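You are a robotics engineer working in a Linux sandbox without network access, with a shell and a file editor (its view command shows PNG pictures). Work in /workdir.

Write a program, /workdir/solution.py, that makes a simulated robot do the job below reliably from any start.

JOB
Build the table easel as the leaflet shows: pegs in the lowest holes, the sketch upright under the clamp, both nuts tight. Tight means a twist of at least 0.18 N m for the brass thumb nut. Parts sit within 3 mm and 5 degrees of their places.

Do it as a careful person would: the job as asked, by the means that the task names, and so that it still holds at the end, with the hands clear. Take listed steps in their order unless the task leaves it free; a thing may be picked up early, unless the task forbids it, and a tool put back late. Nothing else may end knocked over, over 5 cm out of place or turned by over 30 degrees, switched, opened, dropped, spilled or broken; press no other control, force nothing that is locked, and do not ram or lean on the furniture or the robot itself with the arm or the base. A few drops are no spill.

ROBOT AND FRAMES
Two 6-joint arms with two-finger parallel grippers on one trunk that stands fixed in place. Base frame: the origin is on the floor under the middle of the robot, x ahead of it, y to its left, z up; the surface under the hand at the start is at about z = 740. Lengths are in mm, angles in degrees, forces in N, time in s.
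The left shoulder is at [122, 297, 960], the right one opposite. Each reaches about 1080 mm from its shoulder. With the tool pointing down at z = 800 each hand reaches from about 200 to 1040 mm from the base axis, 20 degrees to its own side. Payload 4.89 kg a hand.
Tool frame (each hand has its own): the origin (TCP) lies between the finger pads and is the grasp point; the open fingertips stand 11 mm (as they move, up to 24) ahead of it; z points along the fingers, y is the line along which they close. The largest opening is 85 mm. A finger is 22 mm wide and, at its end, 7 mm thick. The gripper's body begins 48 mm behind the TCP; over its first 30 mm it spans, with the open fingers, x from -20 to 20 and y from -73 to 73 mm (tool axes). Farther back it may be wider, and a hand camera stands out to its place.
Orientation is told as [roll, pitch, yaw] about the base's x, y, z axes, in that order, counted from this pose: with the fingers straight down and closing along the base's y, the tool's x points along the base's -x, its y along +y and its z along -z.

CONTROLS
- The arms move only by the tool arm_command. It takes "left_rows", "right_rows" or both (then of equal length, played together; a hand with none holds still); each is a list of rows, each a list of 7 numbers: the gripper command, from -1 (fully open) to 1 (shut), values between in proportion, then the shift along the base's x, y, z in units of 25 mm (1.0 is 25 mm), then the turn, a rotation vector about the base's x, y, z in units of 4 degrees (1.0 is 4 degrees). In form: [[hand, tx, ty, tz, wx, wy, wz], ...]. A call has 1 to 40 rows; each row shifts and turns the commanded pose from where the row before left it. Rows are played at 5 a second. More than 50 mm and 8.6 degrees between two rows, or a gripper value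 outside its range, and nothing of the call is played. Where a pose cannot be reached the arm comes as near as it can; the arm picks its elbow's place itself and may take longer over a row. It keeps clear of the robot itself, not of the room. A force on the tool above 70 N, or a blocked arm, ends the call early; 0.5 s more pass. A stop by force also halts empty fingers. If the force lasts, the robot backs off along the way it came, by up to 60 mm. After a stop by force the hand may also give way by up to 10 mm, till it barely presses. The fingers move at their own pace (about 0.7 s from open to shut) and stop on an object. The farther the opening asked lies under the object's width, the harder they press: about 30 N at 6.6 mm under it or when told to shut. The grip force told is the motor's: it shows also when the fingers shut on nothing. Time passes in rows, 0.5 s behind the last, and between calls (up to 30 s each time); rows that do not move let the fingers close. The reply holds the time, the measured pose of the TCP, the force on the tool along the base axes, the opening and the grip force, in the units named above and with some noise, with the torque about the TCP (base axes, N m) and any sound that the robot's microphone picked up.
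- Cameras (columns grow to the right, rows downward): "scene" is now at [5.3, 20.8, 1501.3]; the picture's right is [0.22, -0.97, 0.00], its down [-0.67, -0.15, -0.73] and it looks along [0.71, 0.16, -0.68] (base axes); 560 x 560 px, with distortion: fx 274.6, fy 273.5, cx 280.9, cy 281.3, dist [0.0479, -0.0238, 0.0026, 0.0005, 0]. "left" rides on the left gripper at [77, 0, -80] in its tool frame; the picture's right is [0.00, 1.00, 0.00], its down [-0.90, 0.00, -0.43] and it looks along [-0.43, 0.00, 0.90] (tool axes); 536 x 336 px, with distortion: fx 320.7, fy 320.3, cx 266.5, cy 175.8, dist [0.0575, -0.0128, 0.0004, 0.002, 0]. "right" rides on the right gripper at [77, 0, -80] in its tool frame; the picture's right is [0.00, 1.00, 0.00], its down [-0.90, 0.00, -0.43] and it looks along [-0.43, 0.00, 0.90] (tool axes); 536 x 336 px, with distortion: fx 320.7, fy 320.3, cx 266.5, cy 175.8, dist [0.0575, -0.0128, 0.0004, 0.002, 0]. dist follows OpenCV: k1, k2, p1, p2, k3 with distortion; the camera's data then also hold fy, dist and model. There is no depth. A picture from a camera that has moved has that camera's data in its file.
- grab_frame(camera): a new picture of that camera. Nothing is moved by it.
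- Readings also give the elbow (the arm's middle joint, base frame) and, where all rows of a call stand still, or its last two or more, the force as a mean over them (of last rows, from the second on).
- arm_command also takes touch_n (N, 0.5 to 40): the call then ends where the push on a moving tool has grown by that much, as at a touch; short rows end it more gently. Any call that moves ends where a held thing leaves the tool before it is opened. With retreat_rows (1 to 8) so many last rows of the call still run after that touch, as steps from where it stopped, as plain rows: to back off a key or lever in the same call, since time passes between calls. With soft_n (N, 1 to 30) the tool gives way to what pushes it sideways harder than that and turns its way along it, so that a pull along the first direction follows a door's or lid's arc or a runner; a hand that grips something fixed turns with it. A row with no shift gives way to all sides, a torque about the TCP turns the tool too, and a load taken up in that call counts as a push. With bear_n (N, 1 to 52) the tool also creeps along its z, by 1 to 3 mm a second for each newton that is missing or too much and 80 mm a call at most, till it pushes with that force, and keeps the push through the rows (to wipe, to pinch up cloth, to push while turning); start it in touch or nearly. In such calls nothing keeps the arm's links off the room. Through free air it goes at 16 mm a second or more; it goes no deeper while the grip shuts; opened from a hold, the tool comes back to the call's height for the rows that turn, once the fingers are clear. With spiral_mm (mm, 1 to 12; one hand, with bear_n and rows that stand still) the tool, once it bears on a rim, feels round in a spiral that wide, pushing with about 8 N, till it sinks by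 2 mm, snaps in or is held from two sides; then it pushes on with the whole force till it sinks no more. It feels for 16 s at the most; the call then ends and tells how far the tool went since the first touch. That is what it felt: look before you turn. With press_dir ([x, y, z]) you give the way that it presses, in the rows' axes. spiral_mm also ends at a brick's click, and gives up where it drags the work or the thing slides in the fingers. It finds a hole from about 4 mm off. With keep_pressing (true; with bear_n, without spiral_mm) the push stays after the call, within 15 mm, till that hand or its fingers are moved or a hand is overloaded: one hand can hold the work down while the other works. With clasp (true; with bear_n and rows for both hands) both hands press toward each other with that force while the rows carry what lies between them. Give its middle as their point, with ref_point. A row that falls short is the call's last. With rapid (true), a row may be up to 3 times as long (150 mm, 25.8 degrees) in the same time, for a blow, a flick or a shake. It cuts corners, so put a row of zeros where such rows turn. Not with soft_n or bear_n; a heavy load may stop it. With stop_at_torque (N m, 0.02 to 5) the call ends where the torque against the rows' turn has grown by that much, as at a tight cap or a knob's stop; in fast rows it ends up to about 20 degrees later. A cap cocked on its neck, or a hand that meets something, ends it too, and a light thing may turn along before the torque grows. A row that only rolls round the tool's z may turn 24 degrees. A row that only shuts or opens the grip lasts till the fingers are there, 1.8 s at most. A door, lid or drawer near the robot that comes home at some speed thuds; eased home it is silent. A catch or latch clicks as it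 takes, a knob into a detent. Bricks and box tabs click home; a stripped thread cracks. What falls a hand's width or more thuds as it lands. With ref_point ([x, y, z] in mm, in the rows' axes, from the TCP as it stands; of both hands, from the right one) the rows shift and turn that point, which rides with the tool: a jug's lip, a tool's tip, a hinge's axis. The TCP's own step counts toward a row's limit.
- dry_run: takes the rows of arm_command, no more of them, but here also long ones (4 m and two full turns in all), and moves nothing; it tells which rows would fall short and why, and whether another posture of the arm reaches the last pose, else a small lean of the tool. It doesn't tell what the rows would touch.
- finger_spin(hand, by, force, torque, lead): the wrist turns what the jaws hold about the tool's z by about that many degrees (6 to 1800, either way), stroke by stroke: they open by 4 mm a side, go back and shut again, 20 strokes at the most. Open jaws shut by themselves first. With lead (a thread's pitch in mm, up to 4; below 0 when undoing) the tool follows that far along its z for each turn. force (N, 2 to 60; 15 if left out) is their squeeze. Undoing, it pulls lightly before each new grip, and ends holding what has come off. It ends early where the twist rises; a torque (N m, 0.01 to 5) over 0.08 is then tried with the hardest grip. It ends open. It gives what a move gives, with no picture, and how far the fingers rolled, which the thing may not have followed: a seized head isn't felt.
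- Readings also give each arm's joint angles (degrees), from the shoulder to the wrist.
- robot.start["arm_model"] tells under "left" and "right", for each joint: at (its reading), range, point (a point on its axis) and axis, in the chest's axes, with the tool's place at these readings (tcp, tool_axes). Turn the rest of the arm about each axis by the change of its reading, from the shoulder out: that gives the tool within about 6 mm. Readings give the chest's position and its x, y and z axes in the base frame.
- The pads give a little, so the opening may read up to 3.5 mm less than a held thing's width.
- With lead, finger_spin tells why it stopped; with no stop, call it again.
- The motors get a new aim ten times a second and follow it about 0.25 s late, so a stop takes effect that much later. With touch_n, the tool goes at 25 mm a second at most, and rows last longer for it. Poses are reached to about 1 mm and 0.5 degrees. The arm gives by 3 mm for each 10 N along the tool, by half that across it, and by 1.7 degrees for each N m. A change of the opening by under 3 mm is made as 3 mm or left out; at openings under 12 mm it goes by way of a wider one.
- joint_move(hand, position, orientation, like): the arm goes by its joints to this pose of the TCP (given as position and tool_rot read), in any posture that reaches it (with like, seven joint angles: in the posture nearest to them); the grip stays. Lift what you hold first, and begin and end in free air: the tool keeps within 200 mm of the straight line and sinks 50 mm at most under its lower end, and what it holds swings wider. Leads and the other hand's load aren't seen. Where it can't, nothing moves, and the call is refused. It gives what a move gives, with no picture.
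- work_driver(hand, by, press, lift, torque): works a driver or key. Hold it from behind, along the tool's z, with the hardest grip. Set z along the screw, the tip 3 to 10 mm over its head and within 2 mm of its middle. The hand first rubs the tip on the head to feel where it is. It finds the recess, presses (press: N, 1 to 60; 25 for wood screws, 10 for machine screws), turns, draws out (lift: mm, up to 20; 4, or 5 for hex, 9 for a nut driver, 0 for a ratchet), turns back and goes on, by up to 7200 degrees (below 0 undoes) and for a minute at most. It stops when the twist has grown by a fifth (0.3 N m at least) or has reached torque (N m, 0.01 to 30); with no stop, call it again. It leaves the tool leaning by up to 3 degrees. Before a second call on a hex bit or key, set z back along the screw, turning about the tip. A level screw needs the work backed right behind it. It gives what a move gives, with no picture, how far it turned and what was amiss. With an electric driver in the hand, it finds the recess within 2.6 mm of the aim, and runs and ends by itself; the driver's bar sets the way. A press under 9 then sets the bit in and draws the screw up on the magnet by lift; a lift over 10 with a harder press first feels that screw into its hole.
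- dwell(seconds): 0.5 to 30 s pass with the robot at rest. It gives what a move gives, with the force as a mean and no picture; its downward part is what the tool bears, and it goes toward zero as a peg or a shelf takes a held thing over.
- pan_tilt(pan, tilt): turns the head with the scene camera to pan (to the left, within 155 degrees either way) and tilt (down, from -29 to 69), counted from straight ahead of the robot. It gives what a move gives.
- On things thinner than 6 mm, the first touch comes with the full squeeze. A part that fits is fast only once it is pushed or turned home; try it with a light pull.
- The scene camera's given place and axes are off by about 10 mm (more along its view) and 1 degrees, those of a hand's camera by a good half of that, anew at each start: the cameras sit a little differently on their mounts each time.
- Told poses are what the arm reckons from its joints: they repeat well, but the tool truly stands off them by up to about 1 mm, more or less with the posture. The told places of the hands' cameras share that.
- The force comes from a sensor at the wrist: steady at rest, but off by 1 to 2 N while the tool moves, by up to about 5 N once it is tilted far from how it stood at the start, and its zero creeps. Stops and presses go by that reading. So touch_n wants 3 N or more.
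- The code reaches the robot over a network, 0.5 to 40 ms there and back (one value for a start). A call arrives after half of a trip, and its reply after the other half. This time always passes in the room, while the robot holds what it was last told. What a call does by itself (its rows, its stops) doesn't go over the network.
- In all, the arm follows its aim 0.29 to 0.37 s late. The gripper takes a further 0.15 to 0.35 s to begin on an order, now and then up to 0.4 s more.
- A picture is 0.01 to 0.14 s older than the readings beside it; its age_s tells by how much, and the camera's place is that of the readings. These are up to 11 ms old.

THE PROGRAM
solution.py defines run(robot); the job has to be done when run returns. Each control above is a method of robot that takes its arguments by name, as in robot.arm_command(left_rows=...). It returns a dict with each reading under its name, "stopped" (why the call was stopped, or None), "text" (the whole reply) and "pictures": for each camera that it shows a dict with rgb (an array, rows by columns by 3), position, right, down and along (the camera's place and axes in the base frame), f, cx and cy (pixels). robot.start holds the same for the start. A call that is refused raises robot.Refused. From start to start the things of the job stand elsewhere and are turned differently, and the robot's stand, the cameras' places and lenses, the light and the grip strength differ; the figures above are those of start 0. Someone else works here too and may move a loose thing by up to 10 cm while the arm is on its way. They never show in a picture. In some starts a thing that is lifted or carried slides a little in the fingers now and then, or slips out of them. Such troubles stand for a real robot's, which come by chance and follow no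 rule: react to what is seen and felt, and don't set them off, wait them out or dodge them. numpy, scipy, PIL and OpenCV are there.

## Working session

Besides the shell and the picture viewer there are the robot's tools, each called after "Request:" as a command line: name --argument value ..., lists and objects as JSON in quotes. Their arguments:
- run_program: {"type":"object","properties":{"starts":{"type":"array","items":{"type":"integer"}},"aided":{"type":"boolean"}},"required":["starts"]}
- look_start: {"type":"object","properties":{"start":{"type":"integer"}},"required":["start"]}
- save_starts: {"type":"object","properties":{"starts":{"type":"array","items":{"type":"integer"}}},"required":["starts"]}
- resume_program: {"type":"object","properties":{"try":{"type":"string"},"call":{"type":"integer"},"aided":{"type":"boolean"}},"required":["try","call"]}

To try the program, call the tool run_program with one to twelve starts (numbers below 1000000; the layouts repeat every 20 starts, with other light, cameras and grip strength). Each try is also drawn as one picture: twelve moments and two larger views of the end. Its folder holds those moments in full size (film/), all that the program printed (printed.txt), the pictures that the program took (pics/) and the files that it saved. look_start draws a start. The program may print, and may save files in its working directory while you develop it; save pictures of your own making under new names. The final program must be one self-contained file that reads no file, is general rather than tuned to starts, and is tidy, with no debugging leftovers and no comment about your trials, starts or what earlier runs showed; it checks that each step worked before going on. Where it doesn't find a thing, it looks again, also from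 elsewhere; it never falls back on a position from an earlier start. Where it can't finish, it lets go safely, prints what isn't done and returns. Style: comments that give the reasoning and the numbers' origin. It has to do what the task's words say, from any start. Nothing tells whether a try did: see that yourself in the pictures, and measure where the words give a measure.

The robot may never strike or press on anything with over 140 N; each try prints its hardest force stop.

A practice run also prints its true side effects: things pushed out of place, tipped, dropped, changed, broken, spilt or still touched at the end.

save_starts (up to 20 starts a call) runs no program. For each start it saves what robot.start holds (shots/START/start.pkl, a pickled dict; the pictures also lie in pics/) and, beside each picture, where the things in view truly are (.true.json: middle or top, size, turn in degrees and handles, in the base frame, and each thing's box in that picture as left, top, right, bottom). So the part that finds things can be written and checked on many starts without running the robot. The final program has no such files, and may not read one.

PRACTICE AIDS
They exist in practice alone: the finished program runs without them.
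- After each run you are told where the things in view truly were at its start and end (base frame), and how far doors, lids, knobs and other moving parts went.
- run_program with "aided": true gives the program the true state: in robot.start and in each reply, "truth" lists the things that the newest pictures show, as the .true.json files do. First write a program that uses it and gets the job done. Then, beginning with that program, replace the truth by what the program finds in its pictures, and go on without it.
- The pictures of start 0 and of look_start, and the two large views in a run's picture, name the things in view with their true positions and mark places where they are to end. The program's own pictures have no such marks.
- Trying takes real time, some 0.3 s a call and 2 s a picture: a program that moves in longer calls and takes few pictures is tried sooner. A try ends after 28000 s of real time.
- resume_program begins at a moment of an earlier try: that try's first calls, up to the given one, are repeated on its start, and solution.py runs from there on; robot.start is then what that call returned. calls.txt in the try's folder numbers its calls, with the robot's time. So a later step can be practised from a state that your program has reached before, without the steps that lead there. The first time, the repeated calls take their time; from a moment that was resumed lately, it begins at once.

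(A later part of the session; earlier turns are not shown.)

```bash
cd /workdir/dev; cat p9_job.py | sed -n 1,420p
```

```text
# ---------------------------------------------------------------------------
# The job.
# ---------------------------------------------------------------------------
# The leaflet's steps: each part, and its place in the base's frame.
STEPS = [("upright", FEET @ shift(side * SPAN)) for side in (1, -1)]
STEPS += [("peg", EASEL @ shift(side * SPAN, 8, LOW_HOLE) @ rx(90)) for side in (-1, 1)]
STEPS += [("ledge", EASEL @ shift(0, 0, LEDGE_Z)),
          ("canvas", EASEL @ shift(0, -16.5, LEDGE_Z + BOARD)),
          ("clamp", EASEL @ shift(0, 0, LEDGE_Z + BOARD + CANVAS[2])),
          ("rail", EASEL @ shift(0, 0, POST))]
STEPS += [(kind, EASEL @ shift(side * SPAN, 0, POST + BOARD + z)) for kind, z in (("washer", 0), ("nut", 2)) for side in (-1, 1)]
STEPS += [("cup", RECESS @ shift(0, 0, -11))]
COUNTS = collections.Counter(kind for kind, _ in STEPS)
MOVABLE = list(COUNTS)
LIGHT = ("upright", "peg", "ledge", "clamp", "rail", "cup")     # these may be laid aside

# How a part goes home along its own z. gates: how far from its place it must pass a rim, the
# first where it meets its mates; stop: how far from its place the fingers must leave it;
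# push: the force that shows that it is home, in N; looks: where it is held while the camera
# measures the mates, as (away from the camera, towards the front, over the first gate). A part
# hides what is under it, so it is held aside; a board so far that both studs show.
# safe: how far from its place its mates hold it, so that it may be let go and pressed on later;
# retreat: how far the hand backs straight off afterwards; at the top it has little reach left;
# doubt: how far short of its stop it counts as home. A washer any higher is on the stud's
# chamfer. The canvas has no rim to land on: if it touches early, it has slid down in the fingers.
Fitting = collections.namedtuple("Fitting", "gates stop push looks safe retreat doubt", defaults=[0, 45, 2.5])
FITTINGS = {
    "upright": Fitting([SOCKET_DEPTH], 0, 20, [(0, 0, 25), (0, 0, 5)], safe=10),
    "peg": Fitting([16], 0, 26, [(0, 0, 25), (0, 0, 5)], safe=11),
    "ledge": Fitting([STUD_TIP - LEDGE_Z, POST - LEDGE_Z], 0, 5, [(0, 42, 25)], safe=155),
    "canvas": Fitting([10], 0, 3, [(0, 15, 21)], doubt=12),
    "clamp": Fitting([49, 21, 6], 0, 6, [(0, 55, 25), (70, 55, 25)], safe=16.5),
    "rail": Fitting([STUD_TIP - POST], 0, 6, [(0, 40, 25), (70, 40, 25)], safe=12),
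    "washer": Fitting([10], 5.3, 3, [(0, 0, 27), (24, 36, 14), (24, -36, 14), (22, 0, 14)], retreat=32, doubt=0.6),
    "nut": Fitting([8], 5.3, 3, [(0, 0, 27), (24, 24, 14), (24, -24, 14)], retreat=30),
    "cup": Fitting([11, 7], 0, 5, [(0, 0, 40)]),
}
# Where a part is tried again when it lands on a rim, in mm from the first aim. The narrowest
# lead-in, a stud's, catches it from 1.2 mm off, so these leave no gaps.
PROBES = [(0, 0)] + [(1.9 * np.cos(a), 1.9 * np.sin(a)) for a in np.radians([0, 180, 60, 240, 120, 300])]
RUN_DOWN = 5 * 360      # a nut has 6 mm to go at a pitch of 1 mm; after this turn it is within 1 mm

# The camera's x, y (to the arm's own side) and height over the table, the tool's pitch and
# yaw, and the opening. Together the two arms' views cover the table from several sides.
SURVEY = [(560, 420, 540, 15, 0, 85), (730, 400, 500, -5, 0, 50), (780, 440, 450, 5, -75, 85),
          (680, 90, 490, -5, 0, 85), (540, 70, 520, 15, 0, 50), (620, 40, 450, 5, 70, 85)]
# Close views of a thing: the tool's pitch and yaw, the distance for the base, and the opening.
CLOSE_UPS = [(0, 0, 400, 85), (-25, 70, 330, 60), (-30, 0, 280, 85), (-10, -45, 360, 60), (10, -90, 400, 85)]


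class Job(Hands):
    def __init__(self, robot):
        super().__init__(robot)
        self.base = None
        self.block_x = None     # the way that the small parts' block points
        self.doubted = set()    # kinds that a hand has had trouble with: they may lie any way
        self.flaws = []         # what is built in, but not as it should be

    def built(self, kinds=None):
        return [t for t in self.things if t.place is not None and (kinds is None or t.kind in kinds)]

    def move_easel(self, move):
        for thing in self.built():
            thing.pose = move @ thing.pose

    def missing(self, kind):
        return COUNTS.get(kind, 1) - sum(t.kind == kind for t in self.things)

    # -- Looking ------------------------------------------------------------
    @contextlib.contextmanager
    def minding(self, things):
        """For a while, keep the arms clear of these too."""
        self.things += things
        try:
            yield
        finally:
            self.things = [t for t in self.things if t not in things]

    def tour(self, round_number):
        """Views of the whole table; each further round takes them from other places. What
        stands there may be unknown, so the arms stay over the canvas and the leaflet."""
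        dx, dy, dyaw = ((0, 0, 0), (-50, 70, 25), (20, -70, -25))[round_number % 3]
        views = []
        for arm in self.arms:
            self.park(arm)
        with self.minding([Thing("unknown", shift(x, 0, self.table), plain_shape((depth, 1600, height)))
                           for x, depth, height in ((600, 400, 140), (1100, 640, 275))]):
            for arm in self.arms:
                self.park(self.other(arm))
                for x, y, height, pitch, yaw, arm.opening in SURVEY:
                    tool = rz(arm.sign * (yaw + dyaw)) @ ry(pitch) @ DOWN
                    eye = np.array([x + dx, arm.sign * (y + dy), self.table + height])
                    views += self.view_from(arm, moved(tool, eye - (tool @ CAMERA)[:3, 3]))
        return views

    def view_from(self, arm, tool):
        """A list of one view, or of none if the arm cannot get there."""
        poses = self.route(arm, tool)
        return [] if poses is None or arm.play(poses) else [arm.look()]

    def close_ups(self, arm, centre, scale=1.0):
        self.park(self.other(arm))
        views = []
        for pitch, yaw, distance, arm.opening in CLOSE_UPS:
            tool = rz(-arm.sign * yaw) @ ry(pitch) @ DOWN
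            views += self.view_from(arm, moved(tool, centre - apply(tool @ CAMERA, (0, 0, scale * distance))))
        return views

    def first_sight(self, views):
        """Learn the table's tints, and the cameras' mounts from the base, which way round
        ever its edges fit best."""
        for arm in self.arms:
            # The table top is the least red thing in view, and fills about half of it.
            tints = np.vstack([v.tints()[~v.blind & (v.rgb[..., 0] < 250)] for v in views if v.arm is arm])
            arm.teal = np.median(tints[tints[:, 0] < np.percentile(tints[:, 0], 15) + 0.1], 0)

        def best(arm, guesses):
            results = []
            for guess in guesses:
                arm.mount = CAMERA
                results.append((*calibrate(arm, [v for v in views if v.arm is arm], guess), arm.mount))
            return max(results, key=lambda result: result[1], default=(None, 0, CAMERA))

        # A camera that sees little of the base may settle on wrong edges, so it starts once
        # more from where the other one has found it.
        guesses = [place @ under for _, place, under in Plan(views, self.table).candidates("base", False)]
        results = [best(arm, guesses) for arm in self.arms]
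        surer = max(results, key=lambda result: result[1])
        results = [result if result is surer else max(result, best(arm, surer[:1]), key=lambda result: result[1])
                   for arm, result in zip(self.arms, results)] if guesses else results
        log("first sight", min(r[1] for r in results), [(untwist(inv(CAMERA) @ m), b[2, 3], e) for b, e, m in results])  #DEV
        if min(edges for _, edges, _ in results) < 0.65 or gap(results[0][0], results[1][0])[0] > 10:
            raise Trouble("the base is not in sight")
        for arm, (_, _, mount) in zip(self.arms, results):
            arm.mount = mount
        for view in views:
            view.hang()
        self.table = np.mean([base[2, 3] for base, _, _ in results])
        self.base = Thing("base", surer[0])
        self.base.place = shift()
        self.things = [self.base]

    def survey(self, round_number):
        """Find the easel and all loose things anew: from afar those that lie as the kit is
        laid out, and then the others close up."""
        views = self.tour(round_number)
        if self.base is None:
            self.first_sight(views)
        plan = Plan(views, self.table)
        if self.top is None:
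            self.top = plan.top
        self.find_easel(plan)
        self.things = self.built() + self.loose("holder")
        for thing in self.built():
            plan.strike_out(thing)
        for kind in (k for k in LOOKS if k not in self.doubted and LOOKS[k][0] != BRASS):
            for _ in range(self.missing(kind)):
                for merit, _, pose in plan.find(kind, self.solids())[:1]:
                    log("  found", kind, "%.2f" % merit, pose[:3, 3], round(heading(pose[:3, 0])))  #DEV
                    # Of the leaflet, only the foot is sought by colour.
                    if merit > {"leaflet": 0.3, "block": 0.45}.get(kind, 0.6):
                        self.add(plan, kind, pose)
        for kind in (k for k in LOOKS if k in MOVABLE):
            while self.missing(kind) and self.hunt(plan, kind):
                pass

    def find_easel(self, plan):
        fits = []
        for guess in [self.base.pose] + [place @ under for _, place, under in plan.candidates("base", False)]:
            parts = [Thing(t.kind, guess @ t.place) for t in self.built()]
            move, edges = fit(plan.views, parts, guess, FROM_AFAR, (), (14, 8, 4, 2.5))
            fits.append((edges, move @ guess))
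        edges, pose = max(fits, key=lambda found: found[0])
        log("  found easel", edges, pose[:3, 3])  #DEV
        if edges < 0.4:
            raise Trouble("the easel is not in sight")
        self.move_easel(pose @ inv(self.base.pose))

    def add(self, plan, kind, pose):
        """Take note of a found thing, and of those whose places go with it."""
        if kind == "block":     # its edges are the same both ways round, but not its brass, while it has all
            if self.block_x is None:
                self.block_x = max((pose, pose @ rz(180)), key=lambda T: sum(
                    plan.brass(T @ seat) for seat in SEATS["nut"] + SEATS["washer"]))[:3, 0]
            pose = pose if pose[:3, 0] @ self.block_x > 0 else pose @ rz(180)
        self.things = [t for t in self.things if not t.kind == kind == "holder"] + [Thing(kind, pose)]
        plan.strike_out(self.things[-1])
        if kind == "canvas" and 4 < pose[2, 3] - self.table < 12 and pose[2, 2] > 0.99:
            self.add(plan, "holder", moved(pose, (0, 0, -8)))
        for small, seat in ((k, pose @ seat) for k in SEATS for seat in SEATS[k] if kind == "block"):
            move, edges = fit(plan.views, [Thing(small, seat)], seat, (2, 2, 1e-3, 1e-3, 1e-3, 1e-3), self.solids())
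            log("  seat", small, edges, plan.brass(seat))  #DEV
            seated = edges > 0.7 if small == "peg" else plan.brass(seat) > 0.35 and small not in self.doubted
            if seated and self.missing(small):
                self.add(plan, small, move @ seat)

    def hunt(self, plan, kind):
        """Look closely where the far views show something like a thing; True if it is one."""
        leads = [(merit, Thing(kind, pose), [moved(place, (0, 0, self.table - place[2, 3]))])
                 for merit, place, pose in plan.find(kind, self.solids(), anywhere=True)[:4] if merit > 0.3]
        # A peg that lies on the block is as dark as it, and only its edges can show it.
        leads += [(0, Thing("block", t.pose), [t.pose @ shift(x, y) for x in range(-90, 91, 12) for y in range(-42, 43, 12)])
                  for t in self.loose("block") if kind == "peg"]
        for merit, suspect, places in leads:
            pose, views = suspect.pose, []
            arms = sorted(self.arms, key=lambda a: -a.sign * pose[1, 3])
            with self.minding([suspect]):
                for scale, arm in itertools.product((0.6 if suspect.kind in ROUND else 0.9, 1.15), arms):
                    if len(views) < 3:
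                        views += self.close_ups(arm, suspect.middle(), scale)
            log("  hunt", kind, merit, suspect.middle(), len(views))  #DEV
            if len(views) > 1:
                merit, pose = locate(views, kind, places, self.solids())
                log("    close", merit, Thing(kind, pose).middle(), "tilt", np.degrees(np.arccos(pose[2, 2].clip(-1, 1))))  #DEV
                shot("hunt_" + kind, views[0], [Thing(kind, pose)], self.solids())  #DEV
            if merit > (0.62 if len(views) > 1 else 0.75):
                self.add(plan, kind, pose)
                return True
        return False

    def measure(self):
        """Close views of the base fix each camera's mount more exactly than the far ones."""
        heights = []
        for arm in self.arms:
            views, mount = self.close_ups(arm, apply(self.base.pose, (0, 0, 30))), arm.mount
            pose, edges = calibrate(arm, views, self.base.pose, self.solids([self.base]))
            log("measure", arm.side, len(views), edges, untwist(inv(CAMERA) @ arm.mount), pose[:3, 3], heading(pose[:3, 0]))  #DEV
            if edges < 0.6:
                arm.mount = mount
                raise Trouble("the base is not where it was")
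            self.base.pose = pose
            heights.append(pose[2, 3])
        for thing in self.things:
            thing.pose = moved(thing.pose, (0, 0, np.mean(heights) - (pose[2, 3] if thing is self.base else self.table)))
        self.table = np.mean(heights)

    # -- Planning -----------------------------------------------------------
    def station(self, goal, tool, fitting, look=(0, 0, 25)):
        """The tool's pose for one of a fitting's looks; tool is its pose in the part's frame."""
        lengthwise, aside, height = look
        T = goal @ shift(0, 0, fitting.gates[0] + height) @ tool
        front = T[:3, 1] * (-1 if T[:3, 1] @ self.base.pose[:3, 1] > 0 else 1)
        return moved(T, aside * front + lengthwise * np.cross(T[:3, 1], goal[:3, 2]))

    def seatings(self, thing, place):
        """The arms and grips that can seat a thing, each with its best turn of the place."""
        fitting = FITTINGS[thing.kind]
        found = {}
        # The other hand holds the base against a peg, which it cannot if the arms cross.
        for arm in (a for a in self.arms if thing.kind != "peg" or a.sign * place[0, 3] < 0):
            obstacles = self.obstacles(arm, [thing], [self.other(arm).rest])

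            def merit(goal, grip):
                way_in = [self.station(goal, grip.tool, fitting, fitting.looks[0])]
                way_in += [goal @ shift(0, 0, h) @ grip.tool for h in np.linspace(fitting.gates[0] + 8, fitting.stop, 4)]
                # A peg is seen best, and the hand is highest, with the camera straight above it.
                rolled = abs(way_in[0][2, 1]) if thing.kind == "peg" else 0
                if way_in[0][2, 2] > -0.3 or rolled > 0.6:
                    return -np.inf
                room = self.room_along(arm, way_in, obstacles, grip.width, close=True, enough=ENOUGH)
                if room >= ENOUGH:
                    way_out = [way_in[-1] @ shift(0, 0, -d) for d in (0, 20, fitting.retreat)]
                    room = min(room, self.room_along(arm, way_out, obstacles, grip.width + 12, close=True))
                return min(room, AMPLE) - AMPLE + self.ease(arm, way_in[0]) - 12 * rolled if room >= ENOUGH else -np.inf

            known = {}      # many pairs of grip and turn put the tool in the same pose
            for grip, way in itertools.product((g for g in grips(thing.kind) if g.builds), likenesses(thing.kind)):
                key = ((way @ grip.tool).round(3) + 0).tobytes()
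                if key not in known:
                    known[key] = merit(self.base.pose @ place @ way, grip)
                if known[key] - grip.cost > found.get((arm, grip), [-np.inf])[0]:
                    found[arm, grip] = Hold(known[key] - grip.cost, arm, grip, None, place @ way)
        return list(found.values())

    def best_way(self, kind, place):
        """The holds that can seat a part of that kind; and the best of them that can also
        take one where it lies, or None, with that part."""
        if not self.loose(kind):
            raise Trouble("no %s is in sight" % kind)
        among = self.seatings(self.loose(kind)[0], place)
        options = [(hold, thing) for thing in self.loose(kind) for hold in self.holds(thing, thing.pose, among)]
        return among, *max(options, key=lambda option: option[0].merit, default=(None, self.loose(kind)[0]))

    def rehearse(self, base_pose, skip=()):
        """Go through the steps in thought, with the base at that pose. Yields for each the
        room as it will then be and the result of best_way. The skipped things are left out."""
        stage = copy.copy(self)
        stage.base = Thing("base", base_pose)
        stage.things = [stage.base] + [t for t in self.things if t is not self.base and t not in skip]
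        for kind, place in STEPS:
            if stage.loose(kind):
                among, hold, thing = stage.best_way(kind, place)
                yield stage, among, hold, thing
                stage.things.remove(thing)
            stage.things.append(Thing(kind, base_pose @ place))
            stage.things[-1].place = place

    def base_spot(self):
        """Where to build: facing the robot and about 600 mm ahead, as the arms hardly reach
        the nuts beyond 700. Costs are in mm from there. Parts in the way can be laid aside;
        the block, the canvas and the leaflet stay where they are."""
        others = [(t, t.footprint()) for t in self.things if t is not self.base]
        wishes = [(shift(x, y, self.table) @ rz(yaw - 90), 0) for x in range(545, 730, 10)
                  for y in range(-220, 230, 10) for yaw in range(-30, 31, 10)] + [(self.base.pose, -60)]
        options = []
        for pose, cost in wishes:
            x, y, askew = pose[0, 3], pose[1, 3], abs(wrap(heading(pose[:3, 0]) + 90))
            cost += 0.5 * abs(x - 600) + 2 * max(x - 680, 0) + 0.2 * abs(y) + 0.5 * askew + 5 * max(askew - 30, 0)
            centre, size, angle = Thing("base", pose).footprint()
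            patch = centre, np.add(size, 0 if pose is self.base.pose else 30), angle
            in_way = [t for t, other in others if overlap(patch, other)]
            if inset(self.top, cv2.boxPoints((centre, size, angle))).min() > 3 and all(t.kind in LIGHT for t in in_way):
                options.append((cost + 40 * len(in_way), pose, in_way))
        best, tried = (np.inf, None, None), []
        for cost, pose, in_way in sorted(options, key=lambda option: option[0]):
            if cost >= best[0] or len(tried) == 14:
                break
            if all(distance + 2 * angle > 45 for distance, angle in (gap(pose, other) for other in tried)):
                tried.append(pose)
                # The pegs may push the base back by some 8 mm.
                for _, among, hold, thing in self.rehearse(pose @ shift(0, 8), in_way):
                    # A washer laid on the bare table is hard to take up again.
                    cost += 4 * max(-hold.merit - 6, 0) if hold else 1000 if not among else 150 if thing.kind == "washer" else 50
                    if cost >= best[0]:
                        break
                log("  spot", pose[:2, 3], round(heading(pose[:3, 0]) + 90), len(in_way), cost, thing.kind)  #DEV
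                best = min(best, (cost, pose, in_way), key=lambda option: option[0])
        if best[1] is None:
            raise Trouble("there is no room for the base")
        return best[1:]

    def place_base(self):
        pose, in_way = self.base_spot()
        for thing in in_way:
            if not self.shift_to(thing, self.free_spots(thing, [Thing("base", pose).footprint(40)])):
                raise Trouble("the %s cannot be laid aside" % thing.kind)
        if pose is not self.base.pose and not self.shift_to(self.base, [pose]):
            raise Trouble("the base cannot be moved")

    def prepare(self):
        """Move what the growing easel would bar from the hands, while it can still be had."""
        for stage, among, hold, thing in self.rehearse(self.base.pose):
            if hold is None and not stage.holds(thing, thing.pose):
                self.shift_to(thing, self.free_spots(thing, [self.base.footprint(40)]),
                              lambda spot: stage.holds(thing, spot, among))

    # -- Building -----------------------------------------------------------
    def relay(self, thing, among):
        """Lay a part down where one of those holds takes it. An overturned one is given a
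        quarter turn, or else laid where it can be given one. True if it was moved."""
        def useful(spot):
            rests = quarter_turns(thing.kind, spot)
            holds = self.holds(thing, spot, None if rests else among)
            return any((rest @ hold.grip.tool)[2, 2] < -0.6 for hold in holds for rest in rests) if rests else holds

        turns = quarter_turns(thing.kind, thing.pose)
        return any(self.shift_to(thing, self.free_spots(thing, [self.base.footprint(40)], rests), wanted)
                   for rests, wanted in ((turns, useful), (turns, None), ([level(thing)], useful)) if rests)

    def build(self, kind, place):
        """Fetch a part and seat it. One that no grip takes straight there is first laid
        down where one does, or freed of a neighbour."""
        if kind in self.doubted and self.missing(kind) and self.fallen_home(kind, place):
            return
        keep_off = [self.base.footprint(40)]
        for _ in range(6):
            among, hold, thing = self.best_way(kind, place)
            if hold:
                self.take(thing, hold)
                return self.seat(hold.arm)
            if not among:
                break
            if any(self.relay(thing, among) for thing in self.loose(kind)):
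                continue
            neighbours = [t for thing in self.loose(kind) if not self.holds(thing, thing.pose) for t in self.loose()
                          if t is not thing and t.kind in LIGHT and self.holds(thing, thing.pose, but=[t])]
            if not any(self.shift_to(t, self.free_spots(t, keep_off + [t.footprint(30)])) for t in neighbours):
                break
        raise Trouble("no hand can bring a %s to its place" % kind)

    def brace(self, arm, goal, tool):
        """Press the base down for the other hand, which has that pose in a peg's frame: a peg
        takes more force than the 6 N at which the base slides. With 48 N on the plate's front
        half, friction holds 40 N in line with the peg, and 20 N from the plate's far end."""
        fitting = FITTINGS["peg"]
        busy = [self.station(goal, tool, fitting), goal @ shift(0, 0, -15) @ tool, goal @ tool @ shift(0, 0, -fitting.retreat)]
        obstacles = self.obstacles(arm, [self.base], busy)
        with_base = self.obstacles(arm, (), busy)
        peg_x = apply(inv(self.base.pose), busy[0][:3, 3])[0]
        points = [(x, y) for x in (-108, -75, -45, -15, 15, 45, 75, 108) for y in (-55, -35, -12)
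                  if np.hypot(*RECESS[:2, 3] - (x, y)) > 32]
        ways = itertools.product(points, (15, 30, 42), range(0, 360, 30), range(0, 360, 45))
        arm.opening, tried = 0, 0
        for (x, y), lean, towards, roll in sorted(ways, key=lambda way: abs(way[0][0] - peg_x) + 2 * way[1]):
            touch = self.base.pose @ shift(x, y, PLATE + lean / 5) @ rz(towards) @ ry(lean) @ rz(roll) @ shift(0, 0, 24) @ DOWN
            poses = [moved(touch, (0, 0, dz)) for dz in (10, 30, 50)]
            if self.room_along(arm, poses, obstacles, 0, enough=12) < 12 or self.room_along(arm, poses, with_base, 0) < 5:
                continue
            # While the hand presses, its aim lies some 22 mm under the plate's top.
            if not self.guard_allows(arm, [poses[-1], touch, moved(touch, (0, 0, -22))], busy):
                continue
            poses, tried = self.route(arm, poses[-1]), tried + 1
            if poses is None and tried < 12:
                continue
            if poses is None or arm.play(poses):
                break
            log("  brace", round(peg_x), x, y, lean, towards, roll)  #DEV
            arm.way_out = arm.aim
            arm.line(moved(touch, (0, 0, 8)))
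            arm.play([arm.aim] * 10, bear_n=48, press_dir=[0, 0, -1], keep_pressing=True)
            log("  braced", arm.pose[:3, 3] - touch[:3, 3], arm.force)  #DEV
            return
        raise Trouble("the free hand cannot hold the base")

    def sight_easel(self, views):
        """Find what is built so far in new pictures, and return how it has moved."""
        easel = self.built()
        self.move_easel(shift(0, 0, self.table - self.base.pose[2, 3]))
```

```bash
cd /workdir/dev; cat p9_job.py | sed -n 420,800p
```

```text
        self.move_easel(shift(0, 0, self.table - self.base.pose[2, 3]))

        def trial(x=0, y=0, yaw=0):
            start = self.base.pose @ shift(x, y) @ rz(yaw) @ inv(self.base.pose)
            parts = [Thing(t.kind, start @ t.pose) for t in easel]
            move, edges = fit(views, parts, self.base.pose, CLOSE_UP, self.solids(easel), (14, 8, 4, 2.5))
            return move @ start, edges

        move, edges = trial()
        if edges < 0.55:    # a push or a nut's twist may have moved it farther than one fit reaches
            starts = itertools.product((-8, 0, 8), (-8, 0, 8), (-4, 0, 4))
            best = max(itertools.starmap(trial, starts), key=lambda found: found[1])
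            move, edges = best if best[1] > edges + 0.1 else (move, edges)
        log("  easel", untwist(inv(self.base.pose) @ move @ self.base.pose), edges)  #DEV
        if edges < 0.4:
            shot("lost", views[-1], easel, self.solids(easel))  #DEV
            raise Trouble("the easel is not where it was")
        self.move_easel(move)
        return move

    def line_up(self, arm, place, views):
        """Measure the load and its mates in the same pictures, so that the camera's own
        errors cancel. Returns the pose that the load is to end in, and how well a mate is seen."""
        thing = arm.load
        views.append(arm.look())
        if self.in_hand(arm, views[-1]) < 0.3 and len(views) == 1:
            raise Trouble("the %s is not seen in the fingers" % thing.kind)
        views[-1].load = placed(thing.shape, arm.pose @ thing.held)
        if len(views) == 1:
            self.sight_easel(views)
        mates = sorted(self.built(["upright"]), key=lambda t: gap(t.place, place)[0])
        if thing.kind in ("upright", "cup"):
            mates = [self.base]
        elif thing.kind in ROUND:
            mates = mates[:1]
        for mate in mates:
            # An upright may lean any way within its play, which is 3 mm at its top.
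            pivot, sigma = (self.base.pose @ place, (1.5, 1.5, 1, 0.3, 0.3, 0.3)) if mate is self.base else \
                (mate.pose @ shift(0, 0, SOCKET_DEPTH / 2), (1.2, 1.2, 0.7, 0.6, 0.6, 0.3))
            move, edges = fit(views, [mate], pivot, sigma, self.solids([mate, thing]), (10, 5, 2.5))
            if thing.kind == "nut":
                # A stud is hard to see against its washer, but the washer's rim shows where it
                # is. The washer lies back by its 0.3 mm of play, unless it hangs on the thread.
                washer = Thing("washer", moved(mate.pose @ inv(mate.place) @ place @ shift(0, 0, -2), 0.3 * self.base.pose[:3, 1]))
                both = fit(views, [mate, washer], pivot, sigma, self.solids([mate, thing, *self.built(["washer"])]), (14, 8, 4, 2.5))
                log("  stud alone", edges, "with washer", both[1])  #DEV
                move, edges = both if both[1] > min(edges, 0.55) else (move, edges)
            mate.pose = move @ mate.pose
            log("  mate", untwist(inv(pivot) @ move @ pivot), edges, "top", apply(inv(self.base.pose @ mate.place) @ mate.pose, (0, 0, POST)) - [0, 0, POST])  #DEV
        shot("line_" + thing.kind, views[-1], mates + [Thing(thing.kind, arm.pose @ thing.held)], self.solids(mates + [thing]))  #DEV
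        one, two = (t.pose @ inv(t.place) @ place for t in (mates[0], mates[-1]))
        return one @ twist(untwist(inv(one) @ two) / 2), edges

    def press(self, arm, goal, fitting, idle):
        """Go along the goal's z until the push is reached, in short steps at the gates, and
        give way to what pushes or twists the load aside. idle: the force and torque in free
        air. Returns how far the load then is from its place."""
        axes, drag, strains = goal[:3, :3], 0, 0
        for _ in range(80):
            load = arm.pose @ arm.load.held
            left = (inv(goal) @ load)[2, 3]
            force = (arm.force - idle[0]) @ axes
            torque = arm.torque - idle[1] + np.cross(arm.pose[:3, 3] - load[:3, 3], arm.force - idle[0]) / 1000
            log("    ", untwist(inv(goal) @ load), force, torque @ axes, arm.width)  #DEV
            # A snug part's drag is under 9 N at the first rim and grows by up to 2.5 N a mm.
            # At the end, 5 N more than the last drag show that the part is home.
            depth, at_end = fitting.gates[0] - 2 - left, left < fitting.stop + 1.5
            inside = depth > 0 and not at_end
            push = min(fitting.push, drag + 5 if at_end else 9 + 2.5 * max(depth, 0))
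            strains += force[2] > push
            if strains > (3 if inside and arm.load.kind == "upright" else 0) or left < fitting.stop - (6 if fitting.stop else 3):
                break
            if load[:3, 2] @ axes[:, 2] < np.cos(np.radians(4)):    # no fit has that much play: it rides on a rim
                break
            drag = max(force[2], 0) if inside else drag
            step = min(left - gate - 1 for gate in fitting.gates + [-1] if left > gate - 5)
            step = 0 if force[2] > push else np.clip(step, 2.5, np.clip(fitting.gates[0] / 4, 2.5, 18))
            # The arm bends by 0.15 mm a newton sideways; under 1.5 N and 0.08 N m the readings
            # are noise. A part that jams is eased by 4 degrees a N m, twice the arm's own give.
            give = np.where(np.abs(force[:2]) > 1.5, 0.15 * force[:2], 0)
            ease = np.clip(4 * torque, -0.8, 0.8) * (np.abs(torque) > 0.08) * (inside and force[2] > 3)
            about = shift(*load[:3, 3])
            aim = moved(about @ turn(ease) @ inv(about) @ arm.aim, axes @ [*give, -step])
            stopped = arm.line(aim, 4.5, touch_n=push + 4)
            if stopped:
                log("    stopped", stopped, arm.force)  #DEV
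                strains += 1
        return (inv(goal) @ arm.pose @ arm.load.held)[2, 3]

    @staticmethod
    def feel(arm, goal, force, width):
        """Feel round in a spiral for the hole on whose rim the load bears; True if it sank."""
        felt = arm.play([arm.aim] * 5, bear_n=force, spiral_mm=width, press_dir=[float(v) for v in -goal[:3, 2]])
        log("  spiral", untwist(inv(goal) @ arm.pose @ arm.load.held), arm.force)  #DEV
        return "sank" in str(felt)

    def touch_stud(self, arm, goal, fitting):
        """The height at which a nut that is held 4.5 mm aside lands on its stud's tip."""
        aside = moved(goal, 4.5 * arm.pose[:3, 1])
        arm.settle(aside @ shift(0, 0, fitting.gates[0] + 3) @ inv(arm.load.held))
        height = self.press(arm, aside, fitting, (arm.force, arm.torque))
        arm.line(moved(arm.pose, 3 * goal[:3, 2]))
        log("  tip", height)  #DEV
        return height

    def insert(self, arm, goal, fitting):
        """Press the load home; where it lands on a rim, lift it and try beside that spot."""
        thing, height = arm.load, fitting.gates[0] + 2
        # Heights are good to 1.5 mm, so the same one again and again may well be the end.
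        limits = fitting.stop + fitting.doubt + 0.2 * np.arange(len(PROBES))
        if thing.kind == "nut":     # it sinks by 2.3 mm only, which shows in two touches side by side
            limits[:] = self.touch_stud(arm, goal, fitting) - 1.2
            height = limits[0] + 4
        for (dx, dy), limit in zip(PROBES, limits):
            across = arm.pose[:3, 1]
            aim = moved(goal, dx * np.cross(goal[:3, 2], across) + dy * across)
            arm.settle(aim @ shift(0, 0, height) @ inv(thing.held))
            idle = arm.force, arm.torque
            left = self.press(arm, aim, fitting, idle)
            # The shoulder over the cup's foot catches on the rim from 0.5 mm off.
            if thing.kind == "cup" and left > 4 and self.feel(arm, aim, 6, 2.5):
                left = self.press(arm, aim, fitting, idle)
            log("  landed", left, limit)  #DEV
            if left < limit:
                return
            log("  stuck", dx, dy, left)  #DEV
            height = left + 3
            if min(abs(left - gate) for gate in fitting.gates) > 4.5:
                break
            arm.line(moved(arm.pose, 3 * goal[:3, 2]))
        # It may only have slid in the fingers; and a board, if pulled, would take the uprights along.
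        if left > fitting.safe:
            raise Trouble("the %s sticks %.0f mm short of its place" % (thing.kind, left))

    def drive(self, arm, goal, fitting):
        """Press a peg in. Its hole catches it from 0.7 mm off only, finer than the arm steps,
        so from the rim it is felt in."""
        arm.settle(goal @ shift(0, 0, fitting.gates[0] + 2) @ inv(arm.load.held))
        idle = arm.force, arm.torque
        if self.press(arm, goal, fitting, idle) > fitting.safe:
            if not self.feel(arm, goal, 8, 3.5) or self.press(arm, goal, fitting, idle) > fitting.safe:
                raise Trouble("the peg does not find its hole")

    def poke(self, arm, peg):
        """Push a peg on with the shut fingers' foremost corner. It may take 15 N, and at
        about that it slides in a weak grip."""
        axis, start = peg[:3, 2], arm.aim
        corner = apply(start, (-10 * np.sign(start[:3, 0] @ axis), 0, 23))
        before = moved(start, apply(peg, (0, 0, 48 + 6)) - corner)
        arm.line(moved(start, 12 * axis))
        arm.jaws(0)
        if not arm.line(before, 5, touch_n=6):
            arm.line(moved(before, -30 * axis), 1.2, touch_n=20)
        log("  poked", untwist(inv(before) @ arm.pose), arm.force)  #DEV
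        arm.line(moved(arm.pose, 14 * axis), 8)
        arm.line(moved(start, 12 * axis), 8)
        arm.jaws(26)

    def approach(self, arm, place):
        """Bring the load before its place, and return the pose that it is to end in."""
        thing, fitting = arm.load, FITTINGS[arm.load.kind]
        goal, views = self.base.pose @ place, []

        def station(*look):
            return self.station(goal, inv(thing.held), fitting, *look)

        self.travel(arm, station(fitting.looks[0]))
        if thing.kind == "peg":
            self.brace(self.other(arm), goal, inv(thing.held))
        goal, edges = self.line_up(arm, place, views)
        arm.way_out = station()
        for look in fitting.looks[1:]:
            poses = between(arm.aim, station(look), 12)
            if self.room_along(arm, poses, self.obstacles(arm), close=True) > ENOUGH and not arm.play(poses + poses[-1:]):
                goal, edges = self.line_up(arm, place, views)
        # Other parts show by their depth that they are on their mates. A nut goes 1 mm deep only.
        if thing.kind == "nut" and edges < 0.45:
            raise Trouble("the stud is not seen well enough")
        if any(fitting.looks[-1][:2]):
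            arm.line(station((0, 0, 10)), 12)
        return goal

    def inspect(self, arm, thing, goal):
        """The pose that a part is to end in, and its offset from there, or None if it is not
        seen: by a new picture, and if that does not show it, from other sides too. The
        canvas always needs those, as only its ends tell where it is on the ledge."""
        thing.pose, views, canvas = goal, [arm.look()], thing.kind == "canvas"
        starts = [shift(x) for x in range(-20, 21, 5)] if canvas else [shift(0, 0, z) for z in (0, 5, 10)]
        middle = thing.hull().mean(0)
        if thing.kind == "peg":     # the push may have moved the base
            thing.pose = goal = self.sight_easel(views) @ goal
        for look_again in [True] if canvas else [False, True]:
            if look_again:
                self.other(arm).back_out()
                views += self.close_ups(arm, thing.middle())
            if canvas:
                self.sight_easel(views)
                thing.pose = goal = self.base.pose @ arm.hold.place
            trials = []
            for start in starts:
                move, edges = fit(views, [Thing(thing.kind, goal @ start)], goal @ shift(*middle),
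                                  (2, 2, 3, 1, 1, 1), self.solids([thing]))
                trials.append((edges - np.abs(start[:3, 3]) @ (0.002, 0, 0.02), edges, move @ goal @ start))
            _, edges, found = max(trials, key=lambda trial: trial[0])
            log("  result", untwist(shift(*-middle) @ inv(goal) @ found @ shift(*middle)), edges, len(views), [round(float(t[1]), 2) for t in trials])  #DEV
            [shot("done_" + thing.kind, v, [t for t in self.built() if t is not thing] + [Thing(thing.kind, found)]) for v in views[:4]]  #DEV
            # In one picture, up to half of an absent part's edges fall on those of its mates.
            if edges > (0.47 if look_again else 0.6):
                return goal, apply(inv(goal) @ found, middle) - middle
        return goal, None

    def finish(self, arm, goal, fitting):
        """Tighten the load if it is a nut, else take the push off it, and let go.
        Returns False for a nut that is not tight."""
        tight = arm.load.kind != "nut" or self.screw(arm)
        if arm.load.kind != "nut":
            arm.line(moved(arm.pose, goal[:3, 2] * 0.5))
        self.let_go(arm, arm.pose @ shift(0, 0, -fitting.retreat))
        return tight

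    def seat(self, arm):
        """Build the load in, let go, and make sure of it."""
        thing, fitting = arm.load, FITTINGS[arm.load.kind]
        goal = self.approach(arm, arm.hold.place)
        (self.drive if thing.kind == "peg" else self.insert)(arm, goal, fitting)
        tool = inv(thing.held)
        self.make_sure(arm, thing, goal, tool, self.finish(arm, goal, fitting))

    def stand_by(self, arm, thing, tool):
        """Bring the open hand before a part on the easel, to where it backs off after seating it."""
        arm.opening = arm.hold.grip.width + 12
        self.travel(arm, thing.pose @ tool @ shift(0, 0, -FITTINGS[thing.kind].retreat))

    def fallen_home(self, kind, place):
        """Whether a missing part has dropped into its place; then it is made sure of like any other."""
        thing = Thing(kind, self.base.pose @ place)
        for hold in sorted(self.seatings(thing, place), key=lambda hold: -hold.merit)[:1]:
            arm, thing.pose = hold.arm, self.base.pose @ hold.place
            arm.hold = hold
            self.park(self.other(arm))
            with self.minding([thing]):
                self.stand_by(arm, thing, hold.grip.tool)
                goal, offset = self.inspect(arm, thing, thing.pose)
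            if offset is not None:
                self.things.append(thing)
                self.make_sure(arm, thing, goal, hold.grip.tool, tight=kind != "nut")
                return True
        return False

    def make_sure(self, arm, thing, goal, tool, tight):
        """Look at a part that is let go. If it is short of its place, press it on where it is;
        pictures tell that to 1.5 mm for a peg, else to 2.5 mm. The canvas alone has no mates
        that centre it, and is set anew if it stands over 1.5 mm aside."""
        fitting, helper = FITTINGS[thing.kind], self.other(arm)
        for last in (False, False, True):
            goal, offset = self.inspect(arm, thing, goal)
            if offset is None:
                raise Trouble("the %s is not seen in its place" % thing.kind)
            aside, proud = offset[0] * (thing.kind == "canvas"), max(offset[2], 0)
            thing.pose = goal @ shift(aside, 0, proud)
            # A washer that hangs on its stud's thread is run down by the nut.
            down = thing.turned > RUN_DOWN or proud < {"peg": 1.5, "washer": np.inf}.get(thing.kind, 2.5)
            home = tight and down and abs(aside) < 1.5
            if home or last:
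                break
            log("  AGAIN", aside, proud, tight)  #DEV
            if gap(arm.aim, thing.pose @ tool)[0] > fitting.retreat + 30:
                self.stand_by(arm, thing, tool)
            arm.way_out = arm.aim
            if thing.kind == "peg":
                if helper.way_out is None:
                    self.brace(helper, goal, tool)
                self.poke(arm, thing.pose)
            # The hand stays turned as it is: after screwing, its joint may be at a stop.
            elif not arm.line(moved(arm.aim, (thing.pose @ tool - arm.aim)[:3, 3]), 5, touch_n=6):
                arm.jaws(0)
                arm.load, thing.held = thing, inv(tool)
                arm.hold, arm.gripped = arm.hold._replace(source=thing.pose), thing.held
                if thing.kind == "canvas":
                    arm.line(moved(arm.aim, 4 * goal[:3, 2]))
                    self.insert(arm, goal, fitting)
                elif thing.kind != "nut":
                    self.press(arm, goal, fitting._replace(push=fitting.push + 4), (arm.force, arm.torque))
                tight = self.finish(arm, goal, fitting)
            arm.back_out()
        off = np.hypot(aside, proud)
        if not tight or (off > 3 and not home):
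            self.flaws.append("a %s is %s" % (thing.kind, "%.0f mm from its place" % off if tight else "not tight"))
        thing.place = EASEL @ inv(FEET) @ arm.hold.place if thing.kind == "upright" else arm.hold.place
        for part in self.built():
            part.pose = self.base.pose @ part.place
        helper.back_out()
        self.park(helper)

    def screw(self, arm):
        """The nut is tightened to 0.28 N m, which leaves the sensor's 0.03 N m of noise three
        times over the 0.18 asked for. Returns whether that twist was reached. The turns tell
        how far down the nut is; the hand's own height strays by 3 mm over the strokes."""
        nut = arm.load

        def spin(by, torque):
            reply = arm.read(arm.robot.finger_spin(hand=arm.side, by=by, force=20, torque=torque, lead=float(np.sign(by))))
            arm.aim = arm.pose
            nut.turned += reply["fingers rolled"]
            log("    spin", by, nut.turned, arm.width, arm.force, arm.torque)  #DEV
            if arm.width < arm.hold.grip.width - 3.5:
                arm.lost, nut.turned = True, 0
                raise Trouble("the nut has fallen off its stud")
            return "rose to the torque asked" in str(reply["stopped"])

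        freed = False
        for _ in range(6):
            if spin(1800, 0.28):
                if nut.turned > RUN_DOWN or freed:
                    return True
                spin(-180, 0.6)     # a nut that binds high on its stud sits askew; a turn back frees it
                freed = True
        return False

    # -- After a mishap -----------------------------------------------------
    def clear_hands(self):
        """Back out of close quarters, and put down what a hand still holds."""
        for arm in self.arms:
            if arm.lost:        # it is taken to lie under the hand until it is found again
                self.solids()
                thing, arm.load, arm.lost = arm.load, None, False
                thing.pose = moved(thing.pose, (0, 0, self.table - thing.outline()[:, 2].min()))
            if not arm.load and arm.opening == 0 and arm.width > 1:
                arm.jaws(arm.width + 12)
            arm.back_out()
        for arm in self.arms:
            if arm.load:
                self.park(self.other(arm))
                self.put_away(arm)

    def put_away(self, arm):
        """Set the load down as it lay before: where it came from, or on the bare table."""
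        thing, hold = arm.load, arm.hold
        stand_in = Thing(thing.kind, hold.source)
        spots = itertools.chain([hold.source] * (thing.kind != "canvas"), self.free_spots(stand_in, [self.base.footprint(40)]))
        tried = []
        for spot in itertools.islice(spots, 400):
            if len(tried) < 3 and all(gap(spot, other)[0] > 80 for other in tried) and self.holds(thing, spot, [hold], setting=True):
                if self.set_down(arm, spot, doubt=True):
                    return
                tried.append(spot)
        raise Trouble("there is no room to put the %s down" % thing.kind)


def run(robot):
    job = Job(robot)
    tasks = [("setting the base", job.place_base), ("measuring", job.measure), ("making room", job.prepare)]
    tasks += [("fitting the " + kind, functools.partial(job.build, kind, place)) for kind, place in STEPS]
    troubles, unsure = [], True
    DEV["W"], total = job, len(tasks)  #DEV
    if RESUME: del tasks[:restore(job, pickle.loads(base64.b64decode(RESUME)))]; unsure = False  #DEV
    while tasks and troubles.count(tasks[0]) < 6:
        try:
            if unsure:
                job.clear_hands()
                job.survey(len(troubles))
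                unsure = False
                checkpoint(job, total - len(tasks))  #DEV
            tasks[0][1]()
            del tasks[0]
            checkpoint(job, total - len(tasks))  #DEV
            if total - len(tasks) >= STOP: return  #DEV
        except Exception as trouble:    # whatever it is, the remedy is to free the hands and look anew
            print("While %s: %s." % (tasks[0][0], trouble))
            log("TROUBLE", trouble, "" if isinstance(trouble, Trouble) else __import__("traceback").format_exc()); [shot("trouble", a.look(), [t for t in job.things if t.kind in SHAPES]) for a in job.arms if gap(a.pose, a.rest)[0] > 30]  #DEV
            if STRICT: return  #DEV
            troubles, unsure = troubles + tasks[:1], True
            job.doubted.add(job.latest)
    for last_step in [job.clear_hands] + [functools.partial(job.park, arm) for arm in job.arms]:
        try:
            last_step()
        except (Trouble, robot.Refused) as trouble:
            print("While clearing the hands: %s." % trouble)
    log("TRUTH", [(t["name"], t["centre"], t["yaw"], t["tilt"]) for t in robot.grab_frame(camera="scene").get("truth", [])])  #DEV
    undone = job.flaws + [name for name, _ in tasks]
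    print("Not done: %s." % "; ".join(undone) if undone else "The easel is built.")
```

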